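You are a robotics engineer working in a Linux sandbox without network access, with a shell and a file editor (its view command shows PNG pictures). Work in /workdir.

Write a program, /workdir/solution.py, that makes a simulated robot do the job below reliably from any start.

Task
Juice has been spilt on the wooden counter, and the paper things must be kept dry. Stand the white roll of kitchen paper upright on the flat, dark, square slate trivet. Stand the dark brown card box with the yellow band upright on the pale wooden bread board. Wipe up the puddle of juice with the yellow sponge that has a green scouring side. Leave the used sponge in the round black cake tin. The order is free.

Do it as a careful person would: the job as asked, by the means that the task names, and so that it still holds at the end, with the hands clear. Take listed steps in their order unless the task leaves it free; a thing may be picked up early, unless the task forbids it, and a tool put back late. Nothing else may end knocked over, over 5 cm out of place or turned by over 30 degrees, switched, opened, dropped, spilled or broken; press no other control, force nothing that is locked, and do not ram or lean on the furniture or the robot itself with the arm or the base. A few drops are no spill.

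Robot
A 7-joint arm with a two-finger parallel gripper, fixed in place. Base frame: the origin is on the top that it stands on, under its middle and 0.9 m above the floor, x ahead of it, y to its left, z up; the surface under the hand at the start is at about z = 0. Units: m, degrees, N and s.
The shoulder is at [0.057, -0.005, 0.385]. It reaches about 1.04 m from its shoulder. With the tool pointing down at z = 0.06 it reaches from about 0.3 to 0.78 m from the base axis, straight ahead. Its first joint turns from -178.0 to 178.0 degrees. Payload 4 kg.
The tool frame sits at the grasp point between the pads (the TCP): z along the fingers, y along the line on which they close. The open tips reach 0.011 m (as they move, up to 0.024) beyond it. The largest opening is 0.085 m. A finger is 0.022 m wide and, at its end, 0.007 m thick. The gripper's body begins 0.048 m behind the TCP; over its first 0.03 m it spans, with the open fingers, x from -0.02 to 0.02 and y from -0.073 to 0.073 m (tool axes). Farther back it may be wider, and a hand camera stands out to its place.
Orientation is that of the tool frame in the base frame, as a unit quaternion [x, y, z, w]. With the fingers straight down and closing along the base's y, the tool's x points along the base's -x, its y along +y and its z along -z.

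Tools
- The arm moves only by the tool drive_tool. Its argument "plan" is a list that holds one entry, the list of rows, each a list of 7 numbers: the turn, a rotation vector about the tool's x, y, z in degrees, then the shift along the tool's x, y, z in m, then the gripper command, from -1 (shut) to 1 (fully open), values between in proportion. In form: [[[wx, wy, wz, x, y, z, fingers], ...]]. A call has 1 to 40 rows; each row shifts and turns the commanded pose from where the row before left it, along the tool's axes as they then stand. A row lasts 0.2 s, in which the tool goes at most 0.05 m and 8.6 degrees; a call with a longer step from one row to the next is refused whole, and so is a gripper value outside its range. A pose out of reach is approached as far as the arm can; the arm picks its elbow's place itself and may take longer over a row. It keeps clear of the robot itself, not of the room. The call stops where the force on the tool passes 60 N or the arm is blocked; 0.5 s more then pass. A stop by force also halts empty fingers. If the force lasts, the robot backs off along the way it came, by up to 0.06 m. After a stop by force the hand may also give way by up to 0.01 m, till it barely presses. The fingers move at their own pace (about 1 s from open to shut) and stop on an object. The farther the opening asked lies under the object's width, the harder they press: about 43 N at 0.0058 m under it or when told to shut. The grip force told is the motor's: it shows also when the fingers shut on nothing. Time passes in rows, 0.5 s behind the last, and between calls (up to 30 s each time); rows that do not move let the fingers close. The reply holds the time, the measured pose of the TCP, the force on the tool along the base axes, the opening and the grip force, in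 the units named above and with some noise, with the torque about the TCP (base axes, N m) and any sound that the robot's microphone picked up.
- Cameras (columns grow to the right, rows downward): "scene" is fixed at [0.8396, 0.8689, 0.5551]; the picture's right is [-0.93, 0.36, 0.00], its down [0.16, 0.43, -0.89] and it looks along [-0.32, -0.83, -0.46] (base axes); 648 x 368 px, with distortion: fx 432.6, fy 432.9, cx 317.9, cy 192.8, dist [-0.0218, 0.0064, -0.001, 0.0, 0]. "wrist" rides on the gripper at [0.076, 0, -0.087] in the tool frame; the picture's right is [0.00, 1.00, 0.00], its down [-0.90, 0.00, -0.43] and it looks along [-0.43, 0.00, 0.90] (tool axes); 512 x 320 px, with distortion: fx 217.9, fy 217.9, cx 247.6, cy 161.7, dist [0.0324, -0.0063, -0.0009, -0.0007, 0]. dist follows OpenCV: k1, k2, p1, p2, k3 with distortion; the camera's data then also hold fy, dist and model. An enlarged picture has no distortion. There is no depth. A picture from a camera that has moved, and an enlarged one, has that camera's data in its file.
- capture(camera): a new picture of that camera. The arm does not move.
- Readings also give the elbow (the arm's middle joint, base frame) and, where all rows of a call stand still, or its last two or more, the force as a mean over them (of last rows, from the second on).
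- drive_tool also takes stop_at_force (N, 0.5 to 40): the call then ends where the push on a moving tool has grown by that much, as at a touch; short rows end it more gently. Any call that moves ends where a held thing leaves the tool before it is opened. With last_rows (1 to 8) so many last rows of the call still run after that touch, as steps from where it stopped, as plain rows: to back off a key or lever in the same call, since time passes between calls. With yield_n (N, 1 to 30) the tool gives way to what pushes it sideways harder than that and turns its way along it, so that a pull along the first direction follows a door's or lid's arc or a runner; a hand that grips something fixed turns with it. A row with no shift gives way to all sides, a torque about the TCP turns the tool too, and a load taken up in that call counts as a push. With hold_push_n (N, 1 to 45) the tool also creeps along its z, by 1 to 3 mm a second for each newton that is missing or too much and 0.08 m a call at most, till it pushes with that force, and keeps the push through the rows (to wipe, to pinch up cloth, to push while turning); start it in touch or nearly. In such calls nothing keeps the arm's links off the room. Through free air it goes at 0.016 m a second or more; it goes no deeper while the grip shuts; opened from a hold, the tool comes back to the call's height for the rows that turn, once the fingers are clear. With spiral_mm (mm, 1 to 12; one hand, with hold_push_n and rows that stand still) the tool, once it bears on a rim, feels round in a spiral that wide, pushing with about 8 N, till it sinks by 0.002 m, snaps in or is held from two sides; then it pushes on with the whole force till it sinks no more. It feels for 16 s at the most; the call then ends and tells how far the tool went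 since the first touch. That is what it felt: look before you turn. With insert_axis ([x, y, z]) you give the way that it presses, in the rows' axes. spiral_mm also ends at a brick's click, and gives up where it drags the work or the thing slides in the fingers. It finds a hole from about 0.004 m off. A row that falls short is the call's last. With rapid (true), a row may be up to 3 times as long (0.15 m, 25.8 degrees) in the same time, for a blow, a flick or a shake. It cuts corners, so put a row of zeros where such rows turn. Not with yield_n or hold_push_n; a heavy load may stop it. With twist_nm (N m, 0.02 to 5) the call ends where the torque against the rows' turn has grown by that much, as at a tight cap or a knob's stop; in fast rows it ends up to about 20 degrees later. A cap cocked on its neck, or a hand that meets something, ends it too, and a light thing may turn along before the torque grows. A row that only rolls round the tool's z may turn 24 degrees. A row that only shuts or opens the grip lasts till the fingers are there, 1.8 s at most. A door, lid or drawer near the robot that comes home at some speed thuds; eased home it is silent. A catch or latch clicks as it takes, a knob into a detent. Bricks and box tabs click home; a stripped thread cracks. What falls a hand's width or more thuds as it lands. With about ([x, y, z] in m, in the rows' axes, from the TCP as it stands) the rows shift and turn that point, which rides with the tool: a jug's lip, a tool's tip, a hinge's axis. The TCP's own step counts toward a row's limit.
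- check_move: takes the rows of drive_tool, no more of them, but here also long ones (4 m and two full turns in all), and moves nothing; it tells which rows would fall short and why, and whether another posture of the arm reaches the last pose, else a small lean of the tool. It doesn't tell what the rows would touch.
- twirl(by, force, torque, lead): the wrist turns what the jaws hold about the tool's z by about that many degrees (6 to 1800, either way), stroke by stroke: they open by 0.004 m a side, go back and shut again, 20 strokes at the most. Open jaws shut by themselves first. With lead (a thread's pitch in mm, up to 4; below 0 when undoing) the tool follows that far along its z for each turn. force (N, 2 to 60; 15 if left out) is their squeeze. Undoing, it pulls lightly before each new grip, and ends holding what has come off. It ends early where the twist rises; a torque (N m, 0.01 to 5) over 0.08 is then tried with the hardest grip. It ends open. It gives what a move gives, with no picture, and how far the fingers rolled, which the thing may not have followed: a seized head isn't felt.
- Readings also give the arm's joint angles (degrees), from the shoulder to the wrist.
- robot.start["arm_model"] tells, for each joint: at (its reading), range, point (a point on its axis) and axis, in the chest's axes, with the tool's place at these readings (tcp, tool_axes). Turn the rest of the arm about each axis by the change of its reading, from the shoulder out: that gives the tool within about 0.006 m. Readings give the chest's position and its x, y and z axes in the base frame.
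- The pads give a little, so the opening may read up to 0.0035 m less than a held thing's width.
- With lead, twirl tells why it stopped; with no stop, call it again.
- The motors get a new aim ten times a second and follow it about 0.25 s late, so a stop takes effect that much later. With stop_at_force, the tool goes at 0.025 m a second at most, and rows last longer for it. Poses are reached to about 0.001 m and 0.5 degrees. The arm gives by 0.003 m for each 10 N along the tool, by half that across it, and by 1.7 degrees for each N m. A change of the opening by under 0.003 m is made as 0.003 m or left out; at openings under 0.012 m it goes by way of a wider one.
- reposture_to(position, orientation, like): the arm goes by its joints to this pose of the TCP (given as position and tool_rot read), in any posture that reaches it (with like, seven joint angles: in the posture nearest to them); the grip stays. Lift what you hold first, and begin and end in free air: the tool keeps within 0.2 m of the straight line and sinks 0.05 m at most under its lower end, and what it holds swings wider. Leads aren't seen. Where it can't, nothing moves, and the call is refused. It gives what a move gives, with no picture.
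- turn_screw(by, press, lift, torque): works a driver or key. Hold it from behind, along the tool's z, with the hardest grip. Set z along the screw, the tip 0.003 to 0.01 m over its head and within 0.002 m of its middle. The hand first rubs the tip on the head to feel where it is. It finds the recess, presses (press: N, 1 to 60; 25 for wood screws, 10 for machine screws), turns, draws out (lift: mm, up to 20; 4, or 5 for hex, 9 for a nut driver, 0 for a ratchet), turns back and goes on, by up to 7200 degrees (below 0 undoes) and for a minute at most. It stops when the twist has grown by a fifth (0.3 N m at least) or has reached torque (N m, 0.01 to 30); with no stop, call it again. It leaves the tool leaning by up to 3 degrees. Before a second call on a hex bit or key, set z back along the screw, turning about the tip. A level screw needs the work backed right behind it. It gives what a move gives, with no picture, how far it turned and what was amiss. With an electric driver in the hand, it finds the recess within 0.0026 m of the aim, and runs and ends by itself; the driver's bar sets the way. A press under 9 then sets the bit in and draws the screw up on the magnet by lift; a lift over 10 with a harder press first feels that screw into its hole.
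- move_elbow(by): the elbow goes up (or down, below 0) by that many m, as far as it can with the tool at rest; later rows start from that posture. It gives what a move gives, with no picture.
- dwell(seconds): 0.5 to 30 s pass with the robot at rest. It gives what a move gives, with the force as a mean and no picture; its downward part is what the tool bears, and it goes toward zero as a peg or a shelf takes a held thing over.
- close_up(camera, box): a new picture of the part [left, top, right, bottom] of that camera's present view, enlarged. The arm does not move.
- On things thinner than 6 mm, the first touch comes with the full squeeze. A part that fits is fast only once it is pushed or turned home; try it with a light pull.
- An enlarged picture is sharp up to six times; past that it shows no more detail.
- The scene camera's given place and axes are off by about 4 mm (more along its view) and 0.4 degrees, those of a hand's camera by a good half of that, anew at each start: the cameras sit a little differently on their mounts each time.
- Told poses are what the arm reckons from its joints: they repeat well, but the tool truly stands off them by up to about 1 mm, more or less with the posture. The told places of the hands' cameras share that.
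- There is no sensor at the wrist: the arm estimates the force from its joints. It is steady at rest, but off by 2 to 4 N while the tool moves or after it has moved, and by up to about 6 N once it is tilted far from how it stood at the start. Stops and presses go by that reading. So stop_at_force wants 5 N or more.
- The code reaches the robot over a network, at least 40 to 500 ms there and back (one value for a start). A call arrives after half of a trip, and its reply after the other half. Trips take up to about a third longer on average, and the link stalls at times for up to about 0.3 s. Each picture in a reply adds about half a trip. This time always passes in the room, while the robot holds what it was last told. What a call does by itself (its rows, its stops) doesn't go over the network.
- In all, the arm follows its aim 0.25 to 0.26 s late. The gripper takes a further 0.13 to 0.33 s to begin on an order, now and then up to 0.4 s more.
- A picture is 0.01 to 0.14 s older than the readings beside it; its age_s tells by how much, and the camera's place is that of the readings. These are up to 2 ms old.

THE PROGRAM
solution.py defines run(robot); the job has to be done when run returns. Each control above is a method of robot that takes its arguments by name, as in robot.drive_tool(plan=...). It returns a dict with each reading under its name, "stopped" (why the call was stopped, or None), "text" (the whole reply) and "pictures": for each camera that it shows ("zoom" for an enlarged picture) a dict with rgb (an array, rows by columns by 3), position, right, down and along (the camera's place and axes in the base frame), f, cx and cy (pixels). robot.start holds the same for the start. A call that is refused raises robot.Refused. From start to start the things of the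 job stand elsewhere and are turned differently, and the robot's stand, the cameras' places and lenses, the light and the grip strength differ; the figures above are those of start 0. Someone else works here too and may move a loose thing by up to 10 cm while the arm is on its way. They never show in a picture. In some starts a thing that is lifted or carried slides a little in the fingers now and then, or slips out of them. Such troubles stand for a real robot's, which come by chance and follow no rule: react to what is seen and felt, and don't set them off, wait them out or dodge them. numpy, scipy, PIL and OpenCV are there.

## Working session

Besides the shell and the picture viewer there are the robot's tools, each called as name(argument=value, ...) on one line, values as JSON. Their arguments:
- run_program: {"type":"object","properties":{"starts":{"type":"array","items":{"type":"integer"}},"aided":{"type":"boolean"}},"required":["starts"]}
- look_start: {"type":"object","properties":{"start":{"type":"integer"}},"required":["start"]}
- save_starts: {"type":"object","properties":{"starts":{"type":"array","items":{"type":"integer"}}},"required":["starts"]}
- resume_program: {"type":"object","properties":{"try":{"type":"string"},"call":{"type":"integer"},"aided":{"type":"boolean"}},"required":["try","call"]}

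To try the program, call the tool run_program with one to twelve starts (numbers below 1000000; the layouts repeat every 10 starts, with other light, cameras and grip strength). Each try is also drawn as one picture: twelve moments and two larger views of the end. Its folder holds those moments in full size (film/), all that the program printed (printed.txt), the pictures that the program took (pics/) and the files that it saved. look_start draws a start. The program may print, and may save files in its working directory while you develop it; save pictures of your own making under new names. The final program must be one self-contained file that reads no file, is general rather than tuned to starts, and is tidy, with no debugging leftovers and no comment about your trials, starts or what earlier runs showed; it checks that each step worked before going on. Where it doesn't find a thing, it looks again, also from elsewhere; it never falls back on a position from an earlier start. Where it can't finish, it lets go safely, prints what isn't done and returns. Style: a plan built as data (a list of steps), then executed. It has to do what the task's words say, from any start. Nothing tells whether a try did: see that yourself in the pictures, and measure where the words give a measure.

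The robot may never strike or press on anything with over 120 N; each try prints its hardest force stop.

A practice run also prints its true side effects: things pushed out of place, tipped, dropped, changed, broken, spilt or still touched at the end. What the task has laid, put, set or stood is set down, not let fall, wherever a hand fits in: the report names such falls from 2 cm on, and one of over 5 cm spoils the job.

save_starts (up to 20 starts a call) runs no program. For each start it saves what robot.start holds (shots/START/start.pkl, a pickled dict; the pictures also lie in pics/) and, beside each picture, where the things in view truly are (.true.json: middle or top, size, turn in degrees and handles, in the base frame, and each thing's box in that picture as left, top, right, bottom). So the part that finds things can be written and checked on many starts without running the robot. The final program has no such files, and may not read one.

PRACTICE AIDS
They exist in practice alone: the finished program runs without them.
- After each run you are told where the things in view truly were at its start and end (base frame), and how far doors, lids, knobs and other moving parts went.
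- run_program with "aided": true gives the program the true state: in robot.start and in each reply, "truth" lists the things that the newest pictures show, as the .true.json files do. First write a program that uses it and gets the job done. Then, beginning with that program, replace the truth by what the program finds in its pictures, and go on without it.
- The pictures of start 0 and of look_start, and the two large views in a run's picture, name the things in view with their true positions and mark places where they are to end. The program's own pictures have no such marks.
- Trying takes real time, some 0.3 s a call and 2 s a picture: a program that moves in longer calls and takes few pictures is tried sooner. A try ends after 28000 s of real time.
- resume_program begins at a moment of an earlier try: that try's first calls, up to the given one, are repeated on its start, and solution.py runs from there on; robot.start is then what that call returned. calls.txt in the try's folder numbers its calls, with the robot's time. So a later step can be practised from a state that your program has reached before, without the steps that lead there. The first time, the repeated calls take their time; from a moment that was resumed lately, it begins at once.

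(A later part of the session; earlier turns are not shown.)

run_program(starts=[0,1,2,3,4,5,7,8,9], aided=true)

```text
start 0: the program ran to its end; ended at 172 s after 85 calls; force stops 0; side effects: none; picture: runs/012_start0/film.png
truly, at the start (base frame, m): kitchen roll middle [0.504, 0.0, 0.135], turned 180.0 degrees; trivet middle [0.52, -0.17, 0.004], turned 180.0 degrees; chicory box middle [0.253, 0.151, 0.08], turned 89.0 degrees; bread board middle [0.776, 0.165, 0.007], turned 169.0 degrees; sponge middle [0.341, 0.133, 0.016]; cake tin middle [0.3, -0.17, 0.038], turned -180.0 degrees; toaster lever middle [0.78, -0.1, 0.125], slid to -0.0 (shut 0.0, open 0.076); toaster middle [0.811, -0.1, 0.095], turned -90.0 degrees
truly, at the end (base frame, m): kitchen roll middle [0.522, -0.169, 0.143], turned 175.0 degrees; trivet middle [0.52, -0.17, 0.004], turned -180.0 degrees; chicory box middle [0.776, 0.165, 0.094], turned -167.0 degrees; bread board middle [0.776, 0.165, 0.007], turned 170.0 degrees; sponge middle [0.299, -0.178, 0.02]; cake tin middle [0.3, -0.17, 0.038], turned 180.0 degrees; toaster lever middle [0.78, -0.1, 0.125], slid to -0.0 (shut 0.0, open 0.076); toaster middle [0.811, -0.1, 0.095], turned -90.0 degrees; toaster browning dial middle [0.641, -0.13, 0.038], turned to 100.0 degrees (shut 0.0, open 250.0)
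truly, parts that move: toaster lever slides from 0 (shut) to 76 (open) mm: -0 at the start, -0 to -0 on the way, -0 at the end; toaster browning dial turns from 0 (shut) to 250 (open) degrees: 100 at the start, 100 to 100 on the way, 100 at the end; toaster cancel button slides from 0 (shut) to 2 (open) mm: -0 at the start, -0 to -0 on the way, -0 at the end
3 0.0  
    choose 1 0.0 [ 0.33  0.03  0.46 90.    6.  ] None [[ 0.3   -0.176  0.46  83.677  0.171] [ 0.315 -0.073  0.46  86.838  3.085] [ 0.33   0.03   0.46  90.     6.   ] [ 0.33   0.03   0.46  90.     6.   ]]
  #76 drive t=162 [0.3311, 0.0298, 0.4592] [-22.3, -5.3, -19.1, 101.6, -7.7, 84.0, 94.1] F [0.4, 1.2, -2.1] op 0.0823 0.1  
  #77 repos t=164 [0.3298, 0.0295, 0.4603] [-1.6, -5.7, -0.7, 102.2, -6.1, 83.8, 91.6] F [0.4, 1.5, -2.5] op 0.0823 0.1  
  #78 drive t=165 [0.3298, 0.0295, 0.4603] [-1.7, -5.7, -0.7, 102.2, -6.1, 83.8, 91.6] F [0.3, 1.5, -2.5] op 0.085 0.1  
  #79 picture 20 [(' roll', [0.522, -0.169, 0.143], 175.0, 0), ('y box', [0.776, 0.165, 0.094], -167.0, 0), ('ponge', [0.299, -0.178, 0.02], None, None)]
    choose 1 0.0 [ 0.36 -0.11  0.45 90.    0.  ] None [[ 0.33   0.029  0.46  89.91   5.996] [ 0.345 -0.04   0.46  89.955  2.998] [ 0.36  -0.11   0.46  90.     0.   ] [ 0.36  -0.11   0.45  90.     0.   ]]
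  #80 drive t=167 [0.3604, -0.1097, 0.4498] [-10.2, 1.0, 10.5, 97.5, -0.3, 81.6, 110.8] F [1.6, 0.2, -0.9] op 0.085 0.1  
  #81 picture 21 [(' roll', [0.522, -0.169, 0.143], 175.0, 0), ('y box', [0.776, 0.165, 0.094], -167.0, 0), ('ponge', [0.299, -0.178, 0.02], None, None)]
    choose 1 0.0 [ 0.6  -0.11  0.43 90.    0.  ] None [[ 0.36  -0.11   0.45  90.162  0.162] [ 0.48  -0.11   0.45  90.081  0.081] [ 0.6   -0.11   0.45  90.     0.   ] [ 0.6   -0.11   0.43  90.     0.   ]]
  #82 drive t=170 [0.5999, -0.1101, 0.4311] [-6.8, 34.1, 10.5, 54.8, -5.9, 91.4, 105.4] F [0.0, -1.3, -2.5] op 0.085 0.1  
  #83 picture 22 [(' roll', [0.522, -0.169, 0.143], 175.0, 0), ('y box', [0.776, 0.165, 0.094], -167.0, 0), ('ponge', [0.299, -0.178, 0.02], None, None)]
    choose 1 0.0 [ 0.64  0.04  0.44 90.    6.  ] None [[ 0.6   -0.11   0.44  90.162 -0.   ] [ 0.62  -0.035  0.44  90.081  3.   ] [ 0.64   0.04   0.44  90.     6.   ] [ 0.64   0.04   0.44  90.     6.   ]]
  #84 drive t=171 [0.641, 0.0398, 0.4389] [3.3, 39.5, 6.7, 43.7, -9.9, 96.9, 90.4] F [0.1, -0.4, -3.2] op 0.085 0.0  
  #85 picture 23 [(' roll', [0.522, -0.169, 0.143], 175.0, 0), ('y box', [0.776, 0.165, 0.094], -167.0, 0), ('ponge', [0.299, -0.178, 0.02], None, None)]
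    locate roll 0.73 [ 0.522 -0.168  0.008  0.   ]
    locate box 0.66 [ 0.776  0.162  0.014 14.021]
    locate tin 0.83 [ 0.3   -0.175  0.     0.   ]
    locate sponge 0.90 [ 0.301 -0.179  0.004 83.83 ]
    locate board 0.54 [  0.777   0.165   0.    169.121]
    locate trivet 0.84 [ 0.521 -0.17   0.    -0.472]
All done.
cpu 17

start 1: the program ran to its end; ended at 284 s after 144 calls; force stops 0; side effects: none; picture: runs/012_start1/film.png
truly, at the start (base frame, m): kitchen roll middle [0.573, -0.092, 0.135], turned -160.0 degrees; trivet middle [0.62, -0.27, 0.004], turned 180.0 degrees; chicory box middle [0.459, -0.131, 0.08], turned 92.0 degrees; bread board middle [0.951, 0.072, 0.007], turned -179.0 degrees; sponge middle [0.435, 0.08, 0.016]; cake tin middle [0.284, -0.139, 0.038], turned 2.0 degrees
truly, at the end (base frame, m): kitchen roll middle [0.622, -0.269, 0.143], turned -169.0 degrees; trivet middle [0.62, -0.27, 0.004], turned 180.0 degrees; chicory box middle [0.958, 0.072, 0.094], turned -175.0 degrees; bread board middle [0.951, 0.072, 0.007], turned -179.0 degrees; sponge middle [0.283, -0.144, 0.02]; cake tin middle [0.284, -0.139, 0.038], turned 2.0 degrees
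truly, parts that move: toaster lever slides from 0 (shut) to 76 (open) mm: -0 at the start, -0 to -0 on the way, -0 at the end; toaster browning dial turns from 0 (shut) to 250 (open) degrees: 100 at the start, 100 to 100 on the way, 100 at the end; toaster cancel button slides from 0 (shut) to 2 (open) mm: -0 at the start, -0 to -0 on the way, -0 at the end; apple juice bottle wire bail turns from 0 (shut) to 105 (open) degrees: 0 at the start, 0 to 0 on the way, 0 at the end
ose 1 0.0 [ 0.36 -0.21  0.45 90.    0.  ] None [[ 0.33  -0.07   0.46  90.     6.   ] [ 0.345 -0.14   0.46  90.     3.   ] [ 0.36  -0.21   0.46  90.     0.   ] [ 0.36  -0.21   0.45  90.     0.   ]]
  #135 drive t=268 [0.3603, -0.2098, 0.4502] [-21.8, 7.4, 15.4, 90.6, -1.9, 82.5, 127.7] F [-2.6, -2.0, -0.5] op 0.0851 0.0  
  #136 repos t=270 [0.361, -0.2105, 0.4504] [-31.8, 7.6, 3.8, 90.1, -0.4, 82.5, 125.4] F [-1.7, -1.7, -0.2] op 0.0851 0.1  
  #137 picture 37 [(' roll', [0.622, -0.269, 0.143], -169.0, 0), ('y box', [0.958, 0.072, 0.094], -175.0, 0), ('ponge', [0.283, -0.144, 0.02], None, None)]
    choose 1 0.0 [ 0.6  -0.21  0.43 90.    0.  ] None [[ 0.361 -0.21   0.45  89.838 -0.   ] [ 0.481 -0.21   0.45  89.919 -0.   ] [ 0.6   -0.21   0.45  90.     0.   ] [ 0.6   -0.21   0.43  90.     0.   ]]
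  #138 drive t=272 [0.5992, -0.2088, 0.4306] [-22.5, 38.9, -2.8, 46.1, 1.5, 94.8, 110.8] F [-1.6, -2.5, -0.4] op 0.0851 0.1  
  #139 picture 38 [(' roll', [0.622, -0.269, 0.143], -169.0, 0), ('y box', [0.958, 0.072, 0.094], -175.0, 0), ('ponge', [0.283, -0.144, 0.02], None, None)]
    choose 1 0.0 [ 0.64 -0.06  0.44 90.    6.  ] None [[ 0.599 -0.209  0.44  90.325  0.161] [ 0.62  -0.134  0.44  90.162  3.081] [ 0.64  -0.06   0.44  90.     6.   ] [ 0.64  -0.06   0.44  90.     6.   ]]
  #140 drive t=275 [0.6399, -0.0613, 0.4393] [-11.1, 41.1, -5.5, 40.9, -2.2, 98.7, 96.4] F [-3.4, -2.0, 1.0] op 0.0851 0.0  
  #141 picture 39 [(' roll', [0.622, -0.269, 0.143], -169.0, 0), ('y box', [0.958, 0.072, 0.094], -175.0, 0), ('ponge', [0.283, -0.144, 0.02], None, None)]
    locate roll 0.65 [ 0.625 -0.272  0.008  0.   ]
    locate box 0.52 [  0.615  -0.208   0.008 179.765]
    locate tin 0.85 [ 0.283 -0.143  0.     0.   ]
    locate sponge 0.91 [ 0.285 -0.147  0.004 88.09 ]
    locate board 0.60 [ 0.955  0.074  0.    -0.84 ]
    locate trivet 0.67 [ 0.622 -0.271  0.     0.   ]
Now: stand the box on the bread board
  #142 drive t=280 [0.6405, -0.0603, 0.4395] [-11.0, 41.2, -5.5, 40.7, -2.2, 98.8, 96.3] F [-3.7, -2.4, 0.4] op 0.0752 0.1  
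  #143 drive t=281 [0.6405, -0.0605, 0.4394] [-11.0, 41.2, -5.5, 40.8, -2.2, 98.8, 96.3] F [-3.8, -2.4, 0.3] op 0.0752 0.1  
  Trouble: there is no clear way within reach
  #144 drive t=284 [0.6404, -0.0603, 0.4984] [-10.2, 46.1, -5.2, 19.8, -2.4, 115.1, 95.2] F [-2.9, -2.0, 0.7] op 0.0752 0.1  
    choose 1 0.0 [ 0.64 -0.06  0.44 90.    6.  ] None None
Stopped: there is no clear way within reach
Not done: stand the box on the bread board
cpu 29

start 2: the program ran to its end; ended at 94 s after 48 calls; force stops 0; side effects: table sponge was laid on the spill, not wiped over it; picture: runs/012_start2/film.png
truly, at the start (base frame, m): kitchen roll middle [0.568, 0.427, 0.135], turned -135.0 degrees; trivet middle [0.7, 0.318, 0.004], turned -135.0 degrees; chicory box middle [0.296, 0.225, 0.08], turned -57.0 degrees; bread board middle [0.676, 0.675, 0.007], turned -138.0 degrees; sponge middle [0.426, 0.34, 0.016]; cake tin middle [0.379, -0.003, 0.038], turned -128.0 degrees; apple juice bottle stopper middle [0.17, -0.212, 0.266], turned -135.0 degrees; apple juice bottle middle [0.17, -0.212, 0.128], turned -135.0 degrees
truly, at the end (base frame, m): kitchen roll middle [0.703, 0.321, 0.143], turned -138.0 degrees; trivet middle [0.7, 0.318, 0.004], turned -135.0 degrees; chicory box middle [0.68, 0.678, 0.094], turned -131.0 degrees; bread board middle [0.676, 0.675, 0.007], turned -138.0 degrees; sponge middle [0.426, 0.34, 0.016]; cake tin middle [0.379, -0.003, 0.038], turned -128.0 degrees; toaster lever middle [0.834, 0.551, 0.125], slid to -0.0 (shut 0.0, open 0.076); toaster middle [0.856, 0.574, 0.095], turned -45.0 degrees
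truly, parts that move: apple juice bottle wire bail turns from 0 (shut) to 105 (open) degrees: 0 at the start, 0 to 0 on the way, 0 at the end; toaster lever slides from 0 (shut) to 76 (open) mm: -0 at the start, -0 to -0 on the way, -0 at the end; toaster browning dial turns from 0 (shut) to 250 (open) degrees: 100 at the start, 100 to 100 on the way, 100 at the end; toaster cancel button slides from 0 (shut) to 2 (open) mm: -0 at the start, -0 to -0 on the way, -0 at the end
roll', [0.703, 0.321, 0.143], -138.0, 0), ('y box', [0.296, 0.225, 0.08], -57.0, 0), ('ponge', [0.426, 0.34, 0.016], None, None)]
    locate box 0.84 [  0.298   0.226   0.    122.989]
    locate sponge 0.90 [  0.429   0.34    0.    115.73 ]
  #39 drive t=70 [0.3152, 0.2013, 0.1994] [5.3, 32.6, -4.0, 123.2, -41.3, 48.0, 148.5] F [0.6, -2.3, -0.3] op 0.0749 0.1  
  #40 drive t=73 [0.3139, 0.1996, 0.1345] [3.4, 42.9, -6.4, 124.6, -47.2, 38.3, 158.3] F [1.0, -2.3, -0.2] op 0.0749 0.1  
  #41 drive t=75 [0.3149, 0.1997, 0.1347] [3.2, 43.0, -6.5, 124.4, -47.1, 38.6, 158.4] F [0.9, -3.2, 2.6] op 0.0461 38.2  
  #42 drive t=77 [0.3145, 0.2, 0.1679] [5.3, 37.3, -3.9, 124.3, -44.6, 43.5, 153.8] F [-0.7, -2.5, -2.4] op 0.0461 37.9  
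    choose 196 0.14617562120171376 [ 0.657  0.653  0.213 47.583 35.   ] Grip(along=-0.031, across=0, up=0.134, tilt=35, cost=np.float64(0.43741652005068105)) [[  0.315   0.2     0.202 122.973  34.716] [  0.526   0.397   0.202  47.583  35.   ] [  0.657   0.653   0.202  47.583  35.   ] [  0.657   0.653   0.172  47.583  35.   ]]
  #43 drive t=86 [0.6559, 0.6536, 0.171] [38.5, 78.4, -46.2, 30.7, -123.9, -46.1, 162.4] F [0.5, -2.8, -4.2] op 0.0455 36.8  
  #44 picture 12 [(' roll', [0.703, 0.321, 0.143], -138.0, 0), ('y box', [0.679, 0.678, 0.117], -131.0, 1), ('ponge', [0.426, 0.34, 0.016], None, None)]
  #45 drive t=88 [0.6565, 0.6532, 0.1481] [38.1, 80.0, -46.1, 31.5, -122.8, -43.9, 161.4] F [0.3, -2.4, -0.3] op 0.0455 36.6 stopped in row 8: the force on the tool changed by as much as was asked; the commanded pose now lies on the row's line, as far along as the tool got stopped in row 8: the force on the tool changed by as much as was asked; the commanded pose now lies on the row's line, as far along as the tool got
    touch [ 0.656  0.653  0.148 47.561 35.221]
  #46 drive t=90 [0.6566, 0.6532, 0.1481] [38.5, 80.4, -46.4, 30.1, -123.1, -45.0, 162.3] F [-0.3, -2.4, -1.2] op 0.0752 0.1  
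  #47 drive t=92 [0.6566, 0.6534, 0.2129] [38.5, 76.1, -48.9, 28.6, -123.8, -50.3, 164.1] F [0.2, -2.3, -0.8] op 0.0752 0.1  
    choose 1 0.0 [  0.483   0.398   0.44  135.      6.   ] None None
  Trouble: there is no clear way within reach
  #48 drive t=94 [0.656, 0.6535, 0.2741] [40.5, 73.2, -50.8, 22.8, -124.4, -57.2, 167.1] F [0.7, -2.2, -0.9] op 0.0752 0.1  
    choose 1 0.0 [  0.483   0.398   0.44  135.      6.   ] None None
Stopped: there is no clear way within reach
Not done: wipe up the juice with the sponge; leave the sponge in the cake tin
cpu 11

start 3: the program ran to its end; ended at 168 s after 84 calls; force stops 0; side effects: none; picture: runs/012_start3/film.png
truly, at the start (base frame, m): kitchen roll middle [0.604, -0.1, 0.135], turned 180.0 degrees; trivet middle [0.559, -0.284, 0.004], turned -172.0 degrees; chicory box middle [0.45, 0.049, 0.08], turned 46.0 degrees; bread board middle [0.922, 0.056, 0.007], turned -21.0 degrees; sponge middle [0.29, 0.059, 0.016]; cake tin middle [0.259, -0.206, 0.038], turned 119.0 degrees; toaster browning dial middle [0.741, -0.23, 0.038], turned to 100.0 degrees (shut 0.0, open 250.0); toaster lever middle [0.88, -0.2, 0.125], slid to -0.0 (shut 0.0, open 0.076)
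truly, at the end (base frame, m): kitchen roll middle [0.553, -0.285, 0.143], turned -165.0 degrees; trivet middle [0.559, -0.284, 0.004], turned -172.0 degrees; chicory box middle [0.9, 0.064, 0.094], turned 4.0 degrees; bread board middle [0.922, 0.056, 0.007], turned -21.0 degrees; sponge middle [0.258, -0.213, 0.02]; cake tin middle [0.259, -0.206, 0.038], turned 119.0 degrees; toaster lever middle [0.88, -0.2, 0.125], slid to -0.0 (shut 0.0, open 0.076); toaster browning dial middle [0.741, -0.23, 0.038], turned to 100.0 degrees (shut 0.0, open 250.0)
truly, parts that move: toaster browning dial turns from 0 (shut) to 250 (open) degrees: 100 at the start, 100 to 100 on the way, 100 at the end; toaster lever slides from 0 (shut) to 76 (open) mm: -0 at the start, -0 to -0 on the way, -0 at the end; toaster cancel button slides from 0 (shut) to 2 (open) mm: -0 at the start, -0 to -0 on the way, -0 at the end; apple juice bottle wire bail turns from 0 (shut) to 105 (open) degrees: 0 at the start, 0 to 0 on the way, 0 at the end
#75 drive t=154 [0.2576, -0.213, 0.0758] [-47.0, 44.0, 0.5, 124.8, -0.7, 22.9, 0.8] F [0.3, 0.8, 1.8] op 0.0825 0.0  
    choose 1 0.0 [ 0.33 -0.07  0.46 90.    6.  ] None [[  0.258  -0.213   0.46  -47.149 -11.664] [  0.294  -0.141   0.46   21.426  -2.832] [  0.33   -0.07    0.46   90.      6.   ] [  0.33   -0.07    0.46   90.      6.   ]]
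  #76 drive t=160 [0.3312, -0.0717, 0.4594] [-26.6, -2.6, -4.7, 99.5, -6.1, 85.7, 112.5] F [0.7, -0.6, 0.0] op 0.0825 0.0  
  #77 drive t=161 [0.3312, -0.0718, 0.4594] [-26.7, -2.6, -4.7, 99.5, -6.2, 85.7, 112.5] F [0.5, -0.5, 0.4] op 0.0851 0.1  
  #78 picture 20 [(' roll', [0.553, -0.285, 0.143], -165.0, 0), ('y box', [0.9, 0.064, 0.094], 4.0, 0), ('ponge', [0.258, -0.213, 0.02], None, None)]
    choose 1 0.0 [ 0.36 -0.21  0.45 90.    0.  ] None [[ 0.331 -0.072  0.459 89.828  6.485] [ 0.346 -0.141  0.459 89.914  3.243] [ 0.36  -0.21   0.459 90.     0.   ] [ 0.36  -0.21   0.45  90.     0.   ]]
  #79 drive t=162 [0.3599, -0.2101, 0.4516] [-37.1, 7.4, -2.1, 90.0, 0.2, 82.4, 125.1] F [0.4, 0.3, 1.7] op 0.0851 0.1  
  #80 picture 21 [(' roll', [0.553, -0.285, 0.143], -165.0, 0), ('y box', [0.9, 0.064, 0.094], 4.0, 0), ('ponge', [0.258, -0.213, 0.02], None, None)]
    choose 1 0.0 [ 0.6  -0.21  0.43 90.    0.  ] None [[ 0.36  -0.21   0.452 90.081 -0.   ] [ 0.48  -0.21   0.452 90.04  -0.   ] [ 0.6   -0.21   0.452 90.     0.   ] [ 0.6   -0.21   0.43  90.     0.   ]]
  #81 drive t=165 [0.6003, -0.2096, 0.4289] [-22.8, 39.5, -4.3, 45.5, 3.2, 95.2, 109.8] F [0.7, -0.9, 1.3] op 0.0851 0.1  
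  #82 picture 22 [(' roll', [0.553, -0.285, 0.143], -165.0, 0), ('y box', [0.9, 0.064, 0.094], 4.0, 0), ('ponge', [0.258, -0.213, 0.02], None, None)]
    choose 1 0.0 [ 0.64 -0.06  0.44 90.    6.  ] None [[ 0.6   -0.21   0.44  90.163 -0.405] [ 0.62  -0.135  0.44  90.081  2.798] [ 0.64  -0.06   0.44  90.     6.   ] [ 0.64  -0.06   0.44  90.     6.   ]]
  #83 drive t=167 [0.6406, -0.0609, 0.4415] [-12.0, 41.4, -7.4, 40.2, -1.4, 99.2, 95.9] F [0.2, -1.1, -0.3] op 0.0851 0.1  
  #84 picture 23 [(' roll', [0.553, -0.285, 0.143], -165.0, 0), ('y box', [0.9, 0.064, 0.094], 4.0, 0), ('ponge', [0.258, -0.213, 0.02], None, None)]
    locate roll 0.69 [ 0.551 -0.284  0.008  0.   ]
    locate box 0.46 [0.902 0.063 0.014 7.808]
    locate tin 0.75 [ 0.256 -0.207  0.     0.   ]
    locate sponge 0.90 [  0.258  -0.212   0.004 131.352]
    locate board 0.60 [  0.919   0.058   0.    158.549]
    locate trivet 0.82 [ 0.558 -0.282  0.    98.311]
All done.
cpu 18

start 4: the program ran to its end; ended at 164 s after 87 calls; force stops 0; side effects: none; picture: runs/012_start4/film.png
truly, at the start (base frame, m): kitchen roll middle [0.537, -0.005, 0.135], turned 11.0 degrees; trivet middle [0.57, -0.17, 0.004], turned 180.0 degrees; chicory box middle [0.344, 0.025, 0.08], turned 142.0 degrees; bread board middle [0.862, 0.135, 0.007], turned -27.0 degrees; sponge middle [0.413, 0.16, 0.016]; cake tin middle [0.35, -0.17, 0.038], turned -180.0 degrees
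truly, at the end (base frame, m): kitchen roll middle [0.573, -0.168, 0.143], turned 9.0 degrees; trivet middle [0.57, -0.17, 0.004], turned 180.0 degrees; chicory box middle [0.87, 0.14, 0.094], turned 10.0 degrees; bread board middle [0.862, 0.135, 0.007], turned -27.0 degrees; sponge middle [0.351, -0.174, 0.02]; cake tin middle [0.35, -0.17, 0.038], turned -180.0 degrees; toaster lever middle [0.83, -0.1, 0.125], slid to -0.0 (shut 0.0, open 0.076); toaster browning dial middle [0.691, -0.13, 0.038], turned to 100.0 degrees (shut 0.0, open 250.0); toaster middle [0.861, -0.1, 0.095], turned -90.0 degrees
truly, parts that move: toaster lever slides from 0 (shut) to 76 (open) mm: -0 at the start, -0 to -0 on the way, -0 at the end; toaster browning dial turns from 0 (shut) to 250 (open) degrees: 100 at the start, 100 to 100 on the way, 100 at the end; toaster cancel button slides from 0 (shut) to 2 (open) mm: -0 at the start, -0 to -0 on the way, -0 at the end
 [0.2, -1.9, -0.5] op 0.0828 0.1  
    choose 1 0.0 [ 0.33  0.03  0.46 90.    6.  ] None [[ 0.353 -0.17   0.46  90.    -0.081] [ 0.342 -0.07   0.46  90.     2.959] [ 0.33   0.03   0.46  90.     6.   ] [ 0.33   0.03   0.46  90.     6.   ]]
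  #78 drive t=154 [0.3324, 0.03, 0.4592] [-42.5, -5.5, -36.9, 101.0, -9.2, 84.4, 96.4] F [-0.2, -2.4, 0.2] op 0.0828 0.1  
  #79 repos t=156 [0.33, 0.0296, 0.4605] [-2.5, -5.7, -1.2, 102.2, -6.4, 83.7, 92.1] F [0.1, -1.1, 0.5] op 0.0828 0.0  
  #80 drive t=158 [0.33, 0.0297, 0.4604] [-2.5, -5.7, -1.2, 102.2, -6.4, 83.7, 92.1] F [0.2, -1.1, 0.5] op 0.0852 0.2  
  #81 picture 20 [(' roll', [0.573, -0.168, 0.143], 9.0, 0), ('y box', [0.87, 0.14, 0.094], 10.0, 0), ('ponge', [0.351, -0.174, 0.02], None, None)]
    choose 1 0.0 [ 0.36 -0.11  0.45 90.    0.  ] None [[ 0.33   0.03   0.46  90.163  6.162] [ 0.345 -0.04   0.46  90.081  3.081] [ 0.36  -0.11   0.46  90.     0.   ] [ 0.36  -0.11   0.45  90.     0.   ]]
  #82 drive t=160 [0.359, -0.1096, 0.4504] [-11.0, 0.7, 9.7, 97.7, -0.2, 81.5, 110.4] F [0.1, -2.6, 0.8] op 0.0852 0.0  
  #83 picture 21 [(' roll', [0.573, -0.168, 0.143], 9.0, 0), ('y box', [0.87, 0.14, 0.094], 10.0, 0), ('ponge', [0.351, -0.174, 0.02], None, None)]
    choose 1 0.0 [ 0.6  -0.11  0.43 90.    0.  ] None [[ 0.359 -0.11   0.45  89.676  0.   ] [ 0.48  -0.11   0.45  89.838  0.   ] [ 0.6   -0.11   0.45  90.     0.   ] [ 0.6   -0.11   0.43  90.     0.   ]]
  #84 drive t=162 [0.6004, -0.1093, 0.4284] [-6.9, 34.4, 9.8, 54.6, -5.3, 91.6, 105.1] F [0.4, -1.8, 1.4] op 0.0852 0.1  
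  #85 picture 22 [(' roll', [0.573, -0.168, 0.143], 9.0, 0), ('y box', [0.87, 0.14, 0.094], 10.0, 0), ('ponge', [0.351, -0.174, 0.02], None, None)]
    choose 1 0.0 [ 0.64  0.04  0.44 90.    6.  ] None [[ 0.6   -0.109  0.44  90.162 -0.081] [ 0.62  -0.035  0.44  90.081  2.96 ] [ 0.64   0.04   0.44  90.     6.   ] [ 0.64   0.04   0.44  90.     6.   ]]
  #86 drive t=164 [0.6403, 0.0404, 0.4398] [4.2, 39.5, 9.0, 43.5, -11.5, 97.4, 91.2] F [-0.7, -1.4, 0.2] op 0.0852 0.2  
  #87 picture 23 [(' roll', [0.573, -0.168, 0.143], 9.0, 0), ('y box', [0.87, 0.14, 0.094], 10.0, 0), ('ponge', [0.351, -0.174, 0.02], None, None)]
    locate roll 0.70 [ 0.577 -0.166  0.008  0.   ]
    locate box 0.64 [ 0.876  0.144  0.014 10.698]
    locate tin 0.80 [ 0.352 -0.171  0.     0.   ]
    locate sponge 0.88 [ 0.355 -0.171  0.004 90.01 ]
    locate board 0.64 [  0.869   0.142   0.    153.743]
    locate trivet 0.86 [ 0.575 -0.166  0.     0.   ]
All done.
cpu 15

start 5: the program ran to its end; ended at 360 s after 129 calls; force stops 0; side effects: none; picture: runs/012_start5/film.png
truly, at the start (base frame, m): kitchen roll middle [0.595, 0.441, 0.135], turned -47.0 degrees; trivet middle [0.711, 0.32, 0.004], turned 144.0 degrees; chicory box middle [0.571, 0.156, 0.08], turned -13.0 degrees; bread board middle [0.606, 0.722, 0.007], turned -142.0 degrees; sponge middle [0.169, 0.235, 0.016]; cake tin middle [0.402, 0.054, 0.038], turned 126.0 degrees; apple juice bottle stopper middle [0.17, -0.212, 0.266], turned -135.0 degrees; apple juice bottle middle [0.17, -0.212, 0.128], turned -135.0 degrees
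truly, at the end (base frame, m): kitchen roll middle [0.7, 0.326, 0.143], turned -50.0 degrees; trivet middle [0.711, 0.32, 0.004], turned 144.0 degrees; chicory box middle [0.609, 0.726, 0.094], turned 53.0 degrees; bread board middle [0.606, 0.722, 0.007], turned -142.0 degrees; sponge middle [0.403, 0.052, 0.02]; cake tin middle [0.402, 0.054, 0.038], turned 126.0 degrees
truly, parts that move: apple juice bottle wire bail turns from 0 (shut) to 105 (open) degrees: 0 at the start, 0 to 0 on the way, 0 at the end; toaster lever slides from 0 (shut) to 76 (open) mm: -0 at the start, -0 to -0 on the way, -0 at the end; toaster browning dial turns from 0 (shut) to 250 (open) degrees: 100 at the start, 100 to 100 on the way, 100 at the end; toaster cancel button slides from 0 (shut) to 2 (open) mm: -0 at the start, -0 to -0 on the way, -0 at the end
.408  -0.046] [  0.34    0.107   0.46  131.704   2.977] [  0.27    0.171   0.46  135.      6.   ] [  0.27    0.171   0.46  135.      6.   ]]
  #120 drive t=348 [0.2697, 0.171, 0.4593] [5.2, -5.1, -24.1, 101.2, -7.8, 84.8, 106.6] F [-0.1, -2.0, 0.6] op 0.0828 0.0  
  #121 repos t=350 [0.2702, 0.1709, 0.4602] [26.4, -5.0, -5.1, 101.5, -6.3, 84.7, 104.0] F [-0.4, -2.0, 0.9] op 0.0828 0.0  
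  #122 drive t=351 [0.2702, 0.1709, 0.4602] [26.4, -5.0, -5.1, 101.5, -6.3, 84.7, 104.0] F [-0.4, -1.9, 0.9] op 0.0853 0.1  
  #123 picture 27 [(' roll', [0.7, 0.326, 0.143], -50.0, 0), ('y box', [0.609, 0.726, 0.094], 53.0, 0), ('ponge', [0.403, 0.052, 0.02], None, None)]
    choose 1 0.0 [  0.391   0.094   0.45  135.      0.   ] None [[  0.27    0.171   0.46  134.892   5.901] [  0.33    0.132   0.46  134.946   2.951] [  0.391   0.094   0.46  135.      0.   ] [  0.391   0.094   0.45  135.      0.   ]]
  #124 drive t=353 [0.391, 0.0942, 0.45] [18.5, 4.5, 3.0, 93.7, -0.2, 81.9, 119.8] F [-0.8, -0.4, 0.3] op 0.0853 0.1  
  #125 picture 28 [(' roll', [0.7, 0.326, 0.143], -50.0, 0), ('y box', [0.609, 0.726, 0.094], 53.0, 0), ('ponge', [0.403, 0.052, 0.02], None, None)]
    choose 1 0.0 [  0.56    0.263   0.43  135.      0.   ] None [[  0.391   0.094   0.45  135.227   0.062] [  0.476   0.179   0.45  135.114   0.031] [  0.56    0.263   0.45  135.      0.   ] [  0.56    0.263   0.43  135.      0.   ]]
  #126 drive t=356 [0.5605, 0.2642, 0.4302] [30.1, 36.7, 5.5, 50.2, -3.3, 93.2, 108.9] F [-0.8, -0.2, 0.0] op 0.0853 0.0  
  #127 picture 29 [(' roll', [0.7, 0.326, 0.143], -50.0, 0), ('y box', [0.609, 0.726, 0.094], 53.0, 0), ('ponge', [0.403, 0.052, 0.02], None, None)]
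    choose 1 0.0 [  0.483   0.398   0.44  135.      6.   ] None [[  0.56    0.264   0.44  134.716  -0.106] [  0.522   0.331   0.44  134.858   2.947] [  0.483   0.398   0.44  135.      6.   ] [  0.483   0.398   0.44  135.      6.   ]]
  #128 drive t=359 [0.4829, 0.3955, 0.4397] [41.0, 40.0, 3.8, 42.6, -8.7, 98.4, 95.7] F [-1.1, -0.1, -0.1] op 0.0853 0.0  
  #129 picture 30 [(' roll', [0.7, 0.326, 0.143], -50.0, 0), ('y box', [0.609, 0.726, 0.094], 53.0, 0), ('ponge', [0.403, 0.052, 0.02], None, None)]
    locate roll 0.76 [0.7   0.326 0.008 0.   ]
    locate box 0.55 [ 0.614  0.728  0.014 54.818]
    locate tin 0.75 [0.403 0.052 0.    0.   ]
    locate sponge 0.90 [  0.403   0.053   0.004 128.992]
    locate board 0.50 [ 0.606  0.723  0.    38.549]
    locate trivet 0.76 [ 0.711  0.319  0.    54.516]
All done.
cpu 29

start 7: the program ran to its end; ended at 90 s after 45 calls; force stops 0; side effects: chicory box is still touched; table sponge was laid on the spill, not wiped over it; picture: runs/012_start7/film.png
truly, at the start (base frame, m): kitchen roll middle [0.704, -0.1, 0.135], turned 180.0 degrees; trivet middle [0.72, -0.27, 0.004], turned 180.0 degrees; chicory box middle [0.319, -0.067, 0.08], turned 117.0 degrees; bread board middle [1.037, 0.061, 0.007], turned -12.0 degrees; sponge middle [0.453, -0.066, 0.016]; cake tin middle [0.5, -0.27, 0.038], turned 180.0 degrees
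truly, at the end (base frame, m): kitchen roll middle [0.723, -0.269, 0.143], turned 173.0 degrees; trivet middle [0.72, -0.27, 0.004], turned 180.0 degrees; chicory box middle [0.878, -0.049, 0.118], turned -4.0 degrees; bread board middle [1.037, 0.061, 0.007], turned -12.0 degrees; sponge middle [0.453, -0.066, 0.016]; cake tin middle [0.5, -0.27, 0.038], turned 180.0 degrees; toaster cancel button middle [0.844, -0.17, 0.038], slid to -0.0 (shut 0.0, open 0.002); toaster lever middle [0.98, -0.2, 0.125], slid to -0.0 (shut 0.0, open 0.076); toaster browning dial middle [0.841, -0.23, 0.038], turned to 100.0 degrees (shut 0.0, open 250.0); toaster middle [1.011, -0.2, 0.095], turned -90.0 degrees
truly, parts that move: apple juice bottle wire bail turns from 0 (shut) to 105 (open) degrees: 0 at the start, 0 to 0 on the way, 0 at the end; toaster lever slides from 0 (shut) to 76 (open) mm: -0 at the start, -0 to -0 on the way, -0 at the end; toaster browning dial turns from 0 (shut) to 250 (open) degrees: 100 at the start, 100 to 100 on the way, 100 at the end; toaster cancel button slides from 0 (shut) to 2 (open) mm: -0 at the start, -0 to -0 on the way, -0 at the end
s=0, up=0.134, tilt=48, cost=np.float64(0.5662665797018958)) [[  0.332  -0.089   0.46  103.55   26.998] [  0.334  -0.095   0.234 117.011  48.   ]]
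    choose 151 0.08626657970189575 [ 1.01   0.062  0.213  3.733 48.   ] Grip(along=-0.031, across=0, up=0.134, tilt=48, cost=0.48) [[  0.334  -0.095   0.202 117.011  48.   ] [  0.615   0.227   0.202  60.372  48.   ] [  1.01    0.062   0.202   3.733  48.   ] [  1.01    0.062   0.172   3.733  48.   ]]
  #37 drive t=66 [0.3339, -0.0941, 0.2339] [-40.5, 44.1, -3.3, 98.2, -16.6, 83.3, 163.4] F [1.8, -1.2, -0.7] op 0.0751 0.1  
  #38 picture 11 [(' roll', [0.723, -0.269, 0.143], 173.0, 0), ('y box', [0.319, -0.067, 0.08], 117.0, 0), ('ponge', [0.453, -0.066, 0.016], None, None)]
    locate box 0.90 [  0.322  -0.068   0.    117.473]
  #39 drive t=67 [0.3368, -0.0956, 0.1989] [-42.7, 48.0, -6.8, 98.6, -14.9, 78.1, 162.5] F [2.7, -1.1, 0.7] op 0.0751 0.1  
  #40 drive t=70 [0.3366, -0.0959, 0.1339] [-46.7, 56.7, -13.5, 97.9, -9.5, 70.0, 158.9] F [1.4, -2.4, -0.9] op 0.0751 0.0  
  #41 drive t=73 [0.3367, -0.0966, 0.135] [-46.6, 56.5, -13.4, 97.9, -9.5, 70.2, 158.7] F [3.6, -3.3, 1.5] op 0.0449 28.4  
  #42 drive t=74 [0.3363, -0.0948, 0.1666] [-47.4, 52.7, -14.5, 98.5, -9.8, 73.1, 158.0] F [3.0, -0.4, -3.4] op 0.0444 28.2  
    choose 151 0.08626657970189575 [ 1.01   0.062  0.213  3.733 48.   ] Grip(along=-0.031, across=0, up=0.134, tilt=48, cost=np.float64(0.5662665797018958)) [[  0.336  -0.095   0.202 117.418  47.819] [  0.635   0.149   0.202  60.576  47.91 ] [  1.01    0.062   0.202   3.733  48.   ] [  1.01    0.062   0.172   3.733  48.   ]]
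  #43 drive t=84 [0.9726, 0.0733, 0.2017] [10.5, 71.2, 26.0, 42.5, -56.0, 27.1, 38.8] F [2.1, -0.8, -4.2] op 0.0444 27.9  
  #44 drive t=85 [1.0052, 0.0638, 0.1532] [10.6, 83.4, 41.2, 23.5, -53.4, 32.9, 15.9] F [1.7, -1.2, -4.2] op 0.0444 27.8  
  Trouble: the hand did not arrive: out of reach
    choose 86 0.2702509410250624 [ 0.839 -0.048  0.199 -3.532 48.   ] Grip(along=-0.031, across=0, up=0.134, tilt=48, cost=np.float64(0.5662665797018958)) [[ 1.005  0.064  0.188  4.123 46.917] [ 0.922  0.008  0.188  0.295 47.458] [ 0.839 -0.048  0.188 -3.532 48.   ] [ 0.839 -0.048  0.158 -3.532 48.   ]]
  #45 drive t=90 [0.8438, -0.0479, 0.1737] [-16.8, 59.3, -23.7, 83.0, -50.4, -16.1, 64.8] F [1.9, -2.5, -3.9] op 0.0444 27.9  
Stopped: the hand did not arrive: out of reach
Not done: stand the box on the bread board; wipe up the juice with the sponge; leave the sponge in the cake tin
cpu 11

start 8: the program ran to its end; ended at 130 s after 63 calls; force stops 0; side effects: table sponge was laid on the spill, not wiped over it; picture: runs/012_start8/film.png
truly, at the start (base frame, m): kitchen roll middle [0.414, 0.44, 0.135], turned 137.0 degrees; trivet middle [0.559, 0.318, 0.004], turned -135.0 degrees; chicory box middle [0.245, 0.388, 0.08], turned -56.0 degrees; bread board middle [0.528, 0.797, 0.007], turned -139.0 degrees; sponge middle [0.079, 0.264, 0.016]; cake tin middle [0.403, 0.163, 0.038], turned -135.0 degrees; toaster cancel button middle [0.576, 0.477, 0.038], slid to -0.0 (shut 0.0, open 0.002); toaster browning dial middle [0.616, 0.432, 0.038], turned to 100.0 degrees (shut 0.0, open 250.0); toaster lever middle [0.693, 0.551, 0.125], slid to -0.0 (shut 0.0, open 0.076)
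truly, at the end (base frame, m): kitchen roll middle [0.555, 0.315, 0.143], turned 143.0 degrees; trivet middle [0.559, 0.318, 0.004], turned -135.0 degrees; chicory box middle [0.529, 0.796, 0.094], turned -121.0 degrees; bread board middle [0.528, 0.797, 0.007], turned -139.0 degrees; sponge middle [0.079, 0.264, 0.016]; cake tin middle [0.403, 0.163, 0.038], turned -135.0 degrees
truly, parts that move: toaster cancel button slides from 0 (shut) to 2 (open) mm: -0 at the start, -0 to -0 on the way, -0 at the end; toaster browning dial turns from 0 (shut) to 250 (open) degrees: 100 at the start, 100 to 100 on the way, 100 at the end; toaster lever slides from 0 (shut) to 76 (open) mm: -0 at the start, -0 to -0 on the way, -0 at the end
38 [  0.627   0.468   0.    130.698]
    locate tin 0.76 [0.402 0.153 0.    0.   ]
    locate sponge 0.77 [ 0.078  0.26   0.    65.162]
    locate board 0.60 [ 0.526  0.793  0.    41.146]
    locate trivet 0.82 [ 0.556  0.314  0.    44.944]
    choose 1 0.0793913224489029 [  0.058   0.256   0.48  135.      0.   ] None [[  0.2     0.242   0.48  135.011   5.635] [  0.129   0.249   0.48  135.005   2.818] [  0.058   0.256   0.48  135.      0.   ] [  0.058   0.256   0.48  135.      0.   ]]
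  #58 drive t=121 [0.0576, 0.2548, 0.4808] [91.6, -8.2, 1.1, 100.2, 0.2, 87.9, 44.6] F [-0.4, 0.4, 0.2] op 0.085 0.1  
  #59 picture 17 [(' roll', [0.555, 0.315, 0.143], 143.0, 0), ('y box', [0.529, 0.796, 0.094], -121.0, 0), ('ponge', [0.079, 0.264, 0.016], None, None)]
    choose 1 0.0 [  0.355   0.299   0.5   135.      0.   ] None [[  0.058   0.255   0.5   135.184   0.044] [  0.206   0.277   0.5   135.092   0.022] [  0.355   0.299   0.5   135.      0.   ] [  0.355   0.299   0.5   135.      0.   ]]
  #60 drive t=126 [0.3489, 0.296, 0.499] [175.5, -35.7, 86.4, 75.6, 36.7, 103.2, 54.8] F [0.6, 0.8, 1.2] op 0.085 0.0  out of reach, approached as far as the arm can: row 9 (row 9: joint 1 at its end (1 is at the shoulder); short by 0.009 m and 1.0 degrees) the upper arm leant on something, up to 7 N
  #61 repos t=128 [0.3447, 0.293, 0.5117] [173.3, -34.3, 84.2, 75.7, 36.1, 103.0, 55.4] F [1.0, 0.8, 1.7] op 0.085 0.0 the arm was blocked (upper arm on something outside); the commanded pose is now the measured one the upper arm leant on something, up to 35 N stops so far: 1 stopped: the arm was blocked (upper arm on something outside); the commanded pose is now the measured one
  #62 picture 18 [(' roll', [0.555, 0.315, 0.143], 143.0, 0), ('y box', [0.529, 0.796, 0.094], -121.0, 0), ('ponge', [0.079, 0.264, 0.016], None, None)]
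    choose 1 0.0 [  0.242   0.44    0.46  135.      0.   ] None None
  Trouble: there is no clear way within reach
  #63 drive t=130 [0.345, 0.2922, 0.523] [175.4, -27.7, 97.2, 71.8, 27.6, 102.1, 64.5] F [0.2, -0.3, 0.5] op 0.085 0.0  out of reach, approached as far as the arm can: row 2 (row 2: joint 1 at its end (1 is at the shoulder); short by 0.008 m and 0.0 degrees) the upper arm leant on something, up to 4 N stops so far: 1
    choose 1 0.0 [  0.2     0.242   0.46  135.      6.   ] None None
Stopped: there is no clear way within reach
Not done: stand the box on the bread board; wipe up the juice with the sponge; leave the sponge in the cake tin
cpu 14

start 9: the program ran to its end; ended at 308 s after 152 calls; force stops 0; side effects: none; picture: runs/012_start9/film.png
truly, at the start (base frame, m): kitchen roll middle [0.63, -0.037, 0.135], turned 6.0 degrees; trivet middle [0.67, -0.22, 0.004], turned 180.0 degrees; chicory box middle [0.52, -0.245, 0.08], turned 121.0 degrees; bread board middle [0.97, 0.104, 0.007], turned -180.0 degrees; sponge middle [0.399, 0.162, 0.016]; cake tin middle [0.333, -0.126, 0.038], turned 2.0 degrees; apple juice bottle stopper middle [-0.08, -0.22, 0.266], turned 180.0 degrees; apple juice bottle middle [-0.08, -0.22, 0.128], turned 180.0 degrees
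truly, at the end (base frame, m): kitchen roll middle [0.667, -0.212, 0.143], turned -4.0 degrees; trivet middle [0.67, -0.22, 0.004], turned 180.0 degrees; chicory box middle [0.967, 0.106, 0.094], turned -174.0 degrees; bread board middle [0.97, 0.104, 0.007], turned -180.0 degrees; sponge middle [0.327, -0.129, 0.02]; cake tin middle [0.333, -0.126, 0.038], turned 2.0 degrees
truly, parts that move: toaster browning dial turns from 0 (shut) to 250 (open) degrees: 100 at the start, 100 to 100 on the way, 100 at the end; toaster cancel button slides from 0 (shut) to 2 (open) mm: -0 at the start, -0 to -0 on the way, -0 at the end; toaster lever slides from 0 (shut) to 76 (open) mm: -0 at the start, -0 to -0 on the way, -0 at the end
0.64  -0.01   0.44  90.     6.   ] [ 0.64  -0.01   0.44  90.     6.   ]]
  #145 drive t=296 [0.6392, -0.0093, 0.4403] [-3.0, 39.9, 2.8, 42.7, -7.4, 98.1, 93.9] F [-1.0, 0.6, 1.2] op 0.0853 0.1  
  #146 picture 43 [(' roll', [0.667, -0.212, 0.143], -4.0, 0), ('y box', [0.967, 0.106, 0.094], -174.0, 0), ('ponge', [0.327, -0.129, 0.02], None, None)]
    locate roll 0.73 [ 0.664 -0.207  0.008  0.   ]
    locate box 0.44 [ 0.639 -0.154  0.008  0.   ]
    locate box 0.44 [ 0.639 -0.154  0.008  0.   ]
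    locate tin 0.83 [ 0.329 -0.124  0.     0.   ]
    locate sponge 0.90 [ 0.326 -0.126  0.004 78.207]
    locate board 0.57 [0.967 0.108 0.    0.   ]
    locate trivet 0.85 [ 0.667 -0.216  0.     0.   ]
    choose 1 0.0 [ 0.5   0.09  0.46 90.    0.  ] None [[ 0.639 -0.009  0.46  89.663  5.595] [ 0.57   0.04   0.46  89.831  2.797] [ 0.5    0.09   0.46  90.     0.   ] [ 0.5    0.09   0.46  90.     0.   ]]
  #147 drive t=302 [0.4998, 0.0879, 0.4603] [11.1, 18.3, 0.5, 74.3, -0.6, 87.0, 79.8] F [0.6, 0.4, 0.6] op 0.0853 0.1  
  #148 picture 44 [(' roll', [0.667, -0.212, 0.143], -4.0, 0), ('y box', [0.967, 0.106, 0.094], -174.0, 0), ('ponge', [0.327, -0.129, 0.02], None, None)]
    choose 1 0.0 [ 0.48 -0.09  0.5  90.    0.  ] None [[ 0.5    0.088  0.5   90.406  0.485] [ 0.49  -0.001  0.5   90.203  0.242] [ 0.48  -0.09   0.5   90.     0.   ] [ 0.48  -0.09   0.5   90.     0.   ]]
  #149 drive t=304 [0.4801, -0.0902, 0.5002] [-8.6, 15.9, 5.5, 70.4, -1.7, 93.8, 103.8] F [-0.7, 1.2, 1.0] op 0.0853 0.2  
  #150 picture 45 [(' roll', [0.667, -0.212, 0.143], -4.0, 0), ('y box', [0.967, 0.106, 0.094], -174.0, 0), ('ponge', [0.327, -0.129, 0.02], None, None)]
    choose 1 0.0 [ 0.24  0.09  0.48 90.    0.  ] None [[ 0.48  -0.09   0.5   90.     0.162] [ 0.36  -0.     0.5   90.     0.081] [ 0.24   0.09   0.5   90.     0.   ] [ 0.24   0.09   0.48  90.     0.   ]]
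  #151 drive t=307 [0.2395, 0.0907, 0.4798] [8.4, -15.6, -12.2, 105.2, -3.0, 90.3, 69.6] F [-0.9, 0.1, 1.5] op 0.0853 0.1  
  #152 picture 46 [(' roll', [0.667, -0.212, 0.143], -4.0, 0), ('y box', [0.967, 0.106, 0.094], -174.0, 0), ('ponge', [0.327, -0.129, 0.02], None, None)]
    locate roll 0.73 [ 0.664 -0.207  0.008  0.   ]
    locate box 0.52 [ 0.639 -0.153  0.008 -0.698]
    locate tin 0.85 [ 0.329 -0.124  0.     0.   ]
    locate sponge 0.90 [ 0.325 -0.126  0.004 79.099]
    locate board 0.57 [0.968 0.109 0.    0.267]
    locate trivet 0.65 [ 0.667 -0.216  0.     0.   ]
Not done: stand the box on the bread board
cpu 46
```

```bash
cd /workdir; grep -E "^(Now|  Trouble|Stopped|Not done|All done|cpu|Trace)" runs/012*/printed.txt | cut -c6-220
```

```text
012_start0/printed.txt:Now: stand the kitchen roll on the trivet
012_start0/printed.txt:Now: stand the box on the bread board
012_start0/printed.txt:Now: wipe up the juice with the sponge
012_start0/printed.txt:Now: leave the sponge in the cake tin
012_start0/printed.txt:All done.
012_start0/printed.txt:cpu 17
012_start1/printed.txt:Now: stand the kitchen roll on the trivet
012_start1/printed.txt:Now: stand the box on the bread board
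012_start1/printed.txt:Now: stand the box on the bread board
012_start1/printed.txt:  Trouble: there is no clear way within reach
012_start1/printed.txt:Now: wipe up the juice with the sponge
012_start1/printed.txt:  Trouble: the hand did not arrive: out of reach
012_start1/printed.txt:Now: wipe up the juice with the sponge
012_start1/printed.txt:Now: leave the sponge in the cake tin
012_start1/printed.txt:Now: stand the box on the bread board
012_start1/printed.txt:  Trouble: the box is not to be seen standing anywhere
012_start1/printed.txt:Now: stand the box on the bread board
012_start1/printed.txt:  Trouble: there is no clear way within reach
012_start1/printed.txt:Stopped: there is no clear way within reach
012_start1/printed.txt:Not done: stand the box on the bread board
012_start1/printed.txt:cpu 29
012_start2/printed.txt:Now: stand the kitchen roll on the trivet
012_start2/printed.txt:Now: stand the box on the bread board
012_start2/printed.txt:  Trouble: there is no clear way within reach
012_start2/printed.txt:Stopped: there is no clear way within reach
012_start2/printed.txt:Not done: wipe up the juice with the sponge; leave the sponge in the cake tin
012_start2/printed.txt:cpu 11
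012_start3/printed.txt:Now: stand the kitchen roll on the trivet
012_start3/printed.txt:Now: stand the box on the bread board
012_start3/printed.txt:Now: wipe up the juice with the sponge
012_start3/printed.txt:Now: leave the sponge in the cake tin
012_start3/printed.txt:All done.
012_start3/printed.txt:cpu 18
012_start4/printed.txt:Now: stand the kitchen roll on the trivet
012_start4/printed.txt:Now: stand the box on the bread board
012_start4/printed.txt:Now: wipe up the juice with the sponge
012_start4/printed.txt:Now: leave the sponge in the cake tin
012_start4/printed.txt:All done.
012_start4/printed.txt:cpu 15
012_start5/printed.txt:Now: stand the kitchen roll on the trivet
012_start5/printed.txt:Now: stand the box on the bread board
012_start5/printed.txt:Now: wipe up the juice with the sponge
012_start5/printed.txt:Now: wipe up the juice with the sponge
012_start5/printed.txt:Now: leave the sponge in the cake tin
012_start5/printed.txt:All done.
012_start5/printed.txt:cpu 29
012_start7/printed.txt:Now: stand the kitchen roll on the trivet
012_start7/printed.txt:Now: stand the box on the bread board
012_start7/printed.txt:  Trouble: the hand did not arrive: out of reach
012_start7/printed.txt:Stopped: the hand did not arrive: out of reach
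012_start7/printed.txt:Not done: stand the box on the bread board; wipe up the juice with the sponge; leave the sponge in the cake tin
012_start7/printed.txt:cpu 11
012_start8/printed.txt:Now: stand the kitchen roll on the trivet
012_start8/printed.txt:Now: stand the box on the bread board
012_start8/printed.txt:  Trouble: there is no clear way within reach
012_start8/printed.txt:Stopped: there is no clear way within reach
012_start8/printed.txt:Not done: stand the box on the bread board; wipe up the juice with the sponge; leave the sponge in the cake tin
012_start8/printed.txt:cpu 14
012_start9/printed.txt:Now: stand the kitchen roll on the trivet
012_start9/printed.txt:Now: stand the box on the bread board
012_start9/printed.txt:Now: stand the box on the bread board
012_start9/printed.txt:  Trouble: there is no clear way within reach
012_start9/printed.txt:Now: wipe up the juice with the sponge
012_start9/printed.txt:Now: leave the sponge in the cake tin
012_start9/printed.txt:Now: stand the box on the bread board
012_start9/printed.txt:  Trouble: there is no clear way within reach
012_start9/printed.txt:Now: stand the box on the bread board
012_start9/printed.txt:  Trouble: there is no clear way within reach
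012_start9/printed.txt:Now: stand the box on the bread board
012_start9/printed.txt:  Trouble: there is no clear way within reach
012_start9/printed.txt:Now: stand the box on the bread board
012_start9/printed.txt:  Trouble: there is no clear way within reach
012_start9/printed.txt:Not done: stand the box on the bread board
012_start9/printed.txt:cpu 46
```

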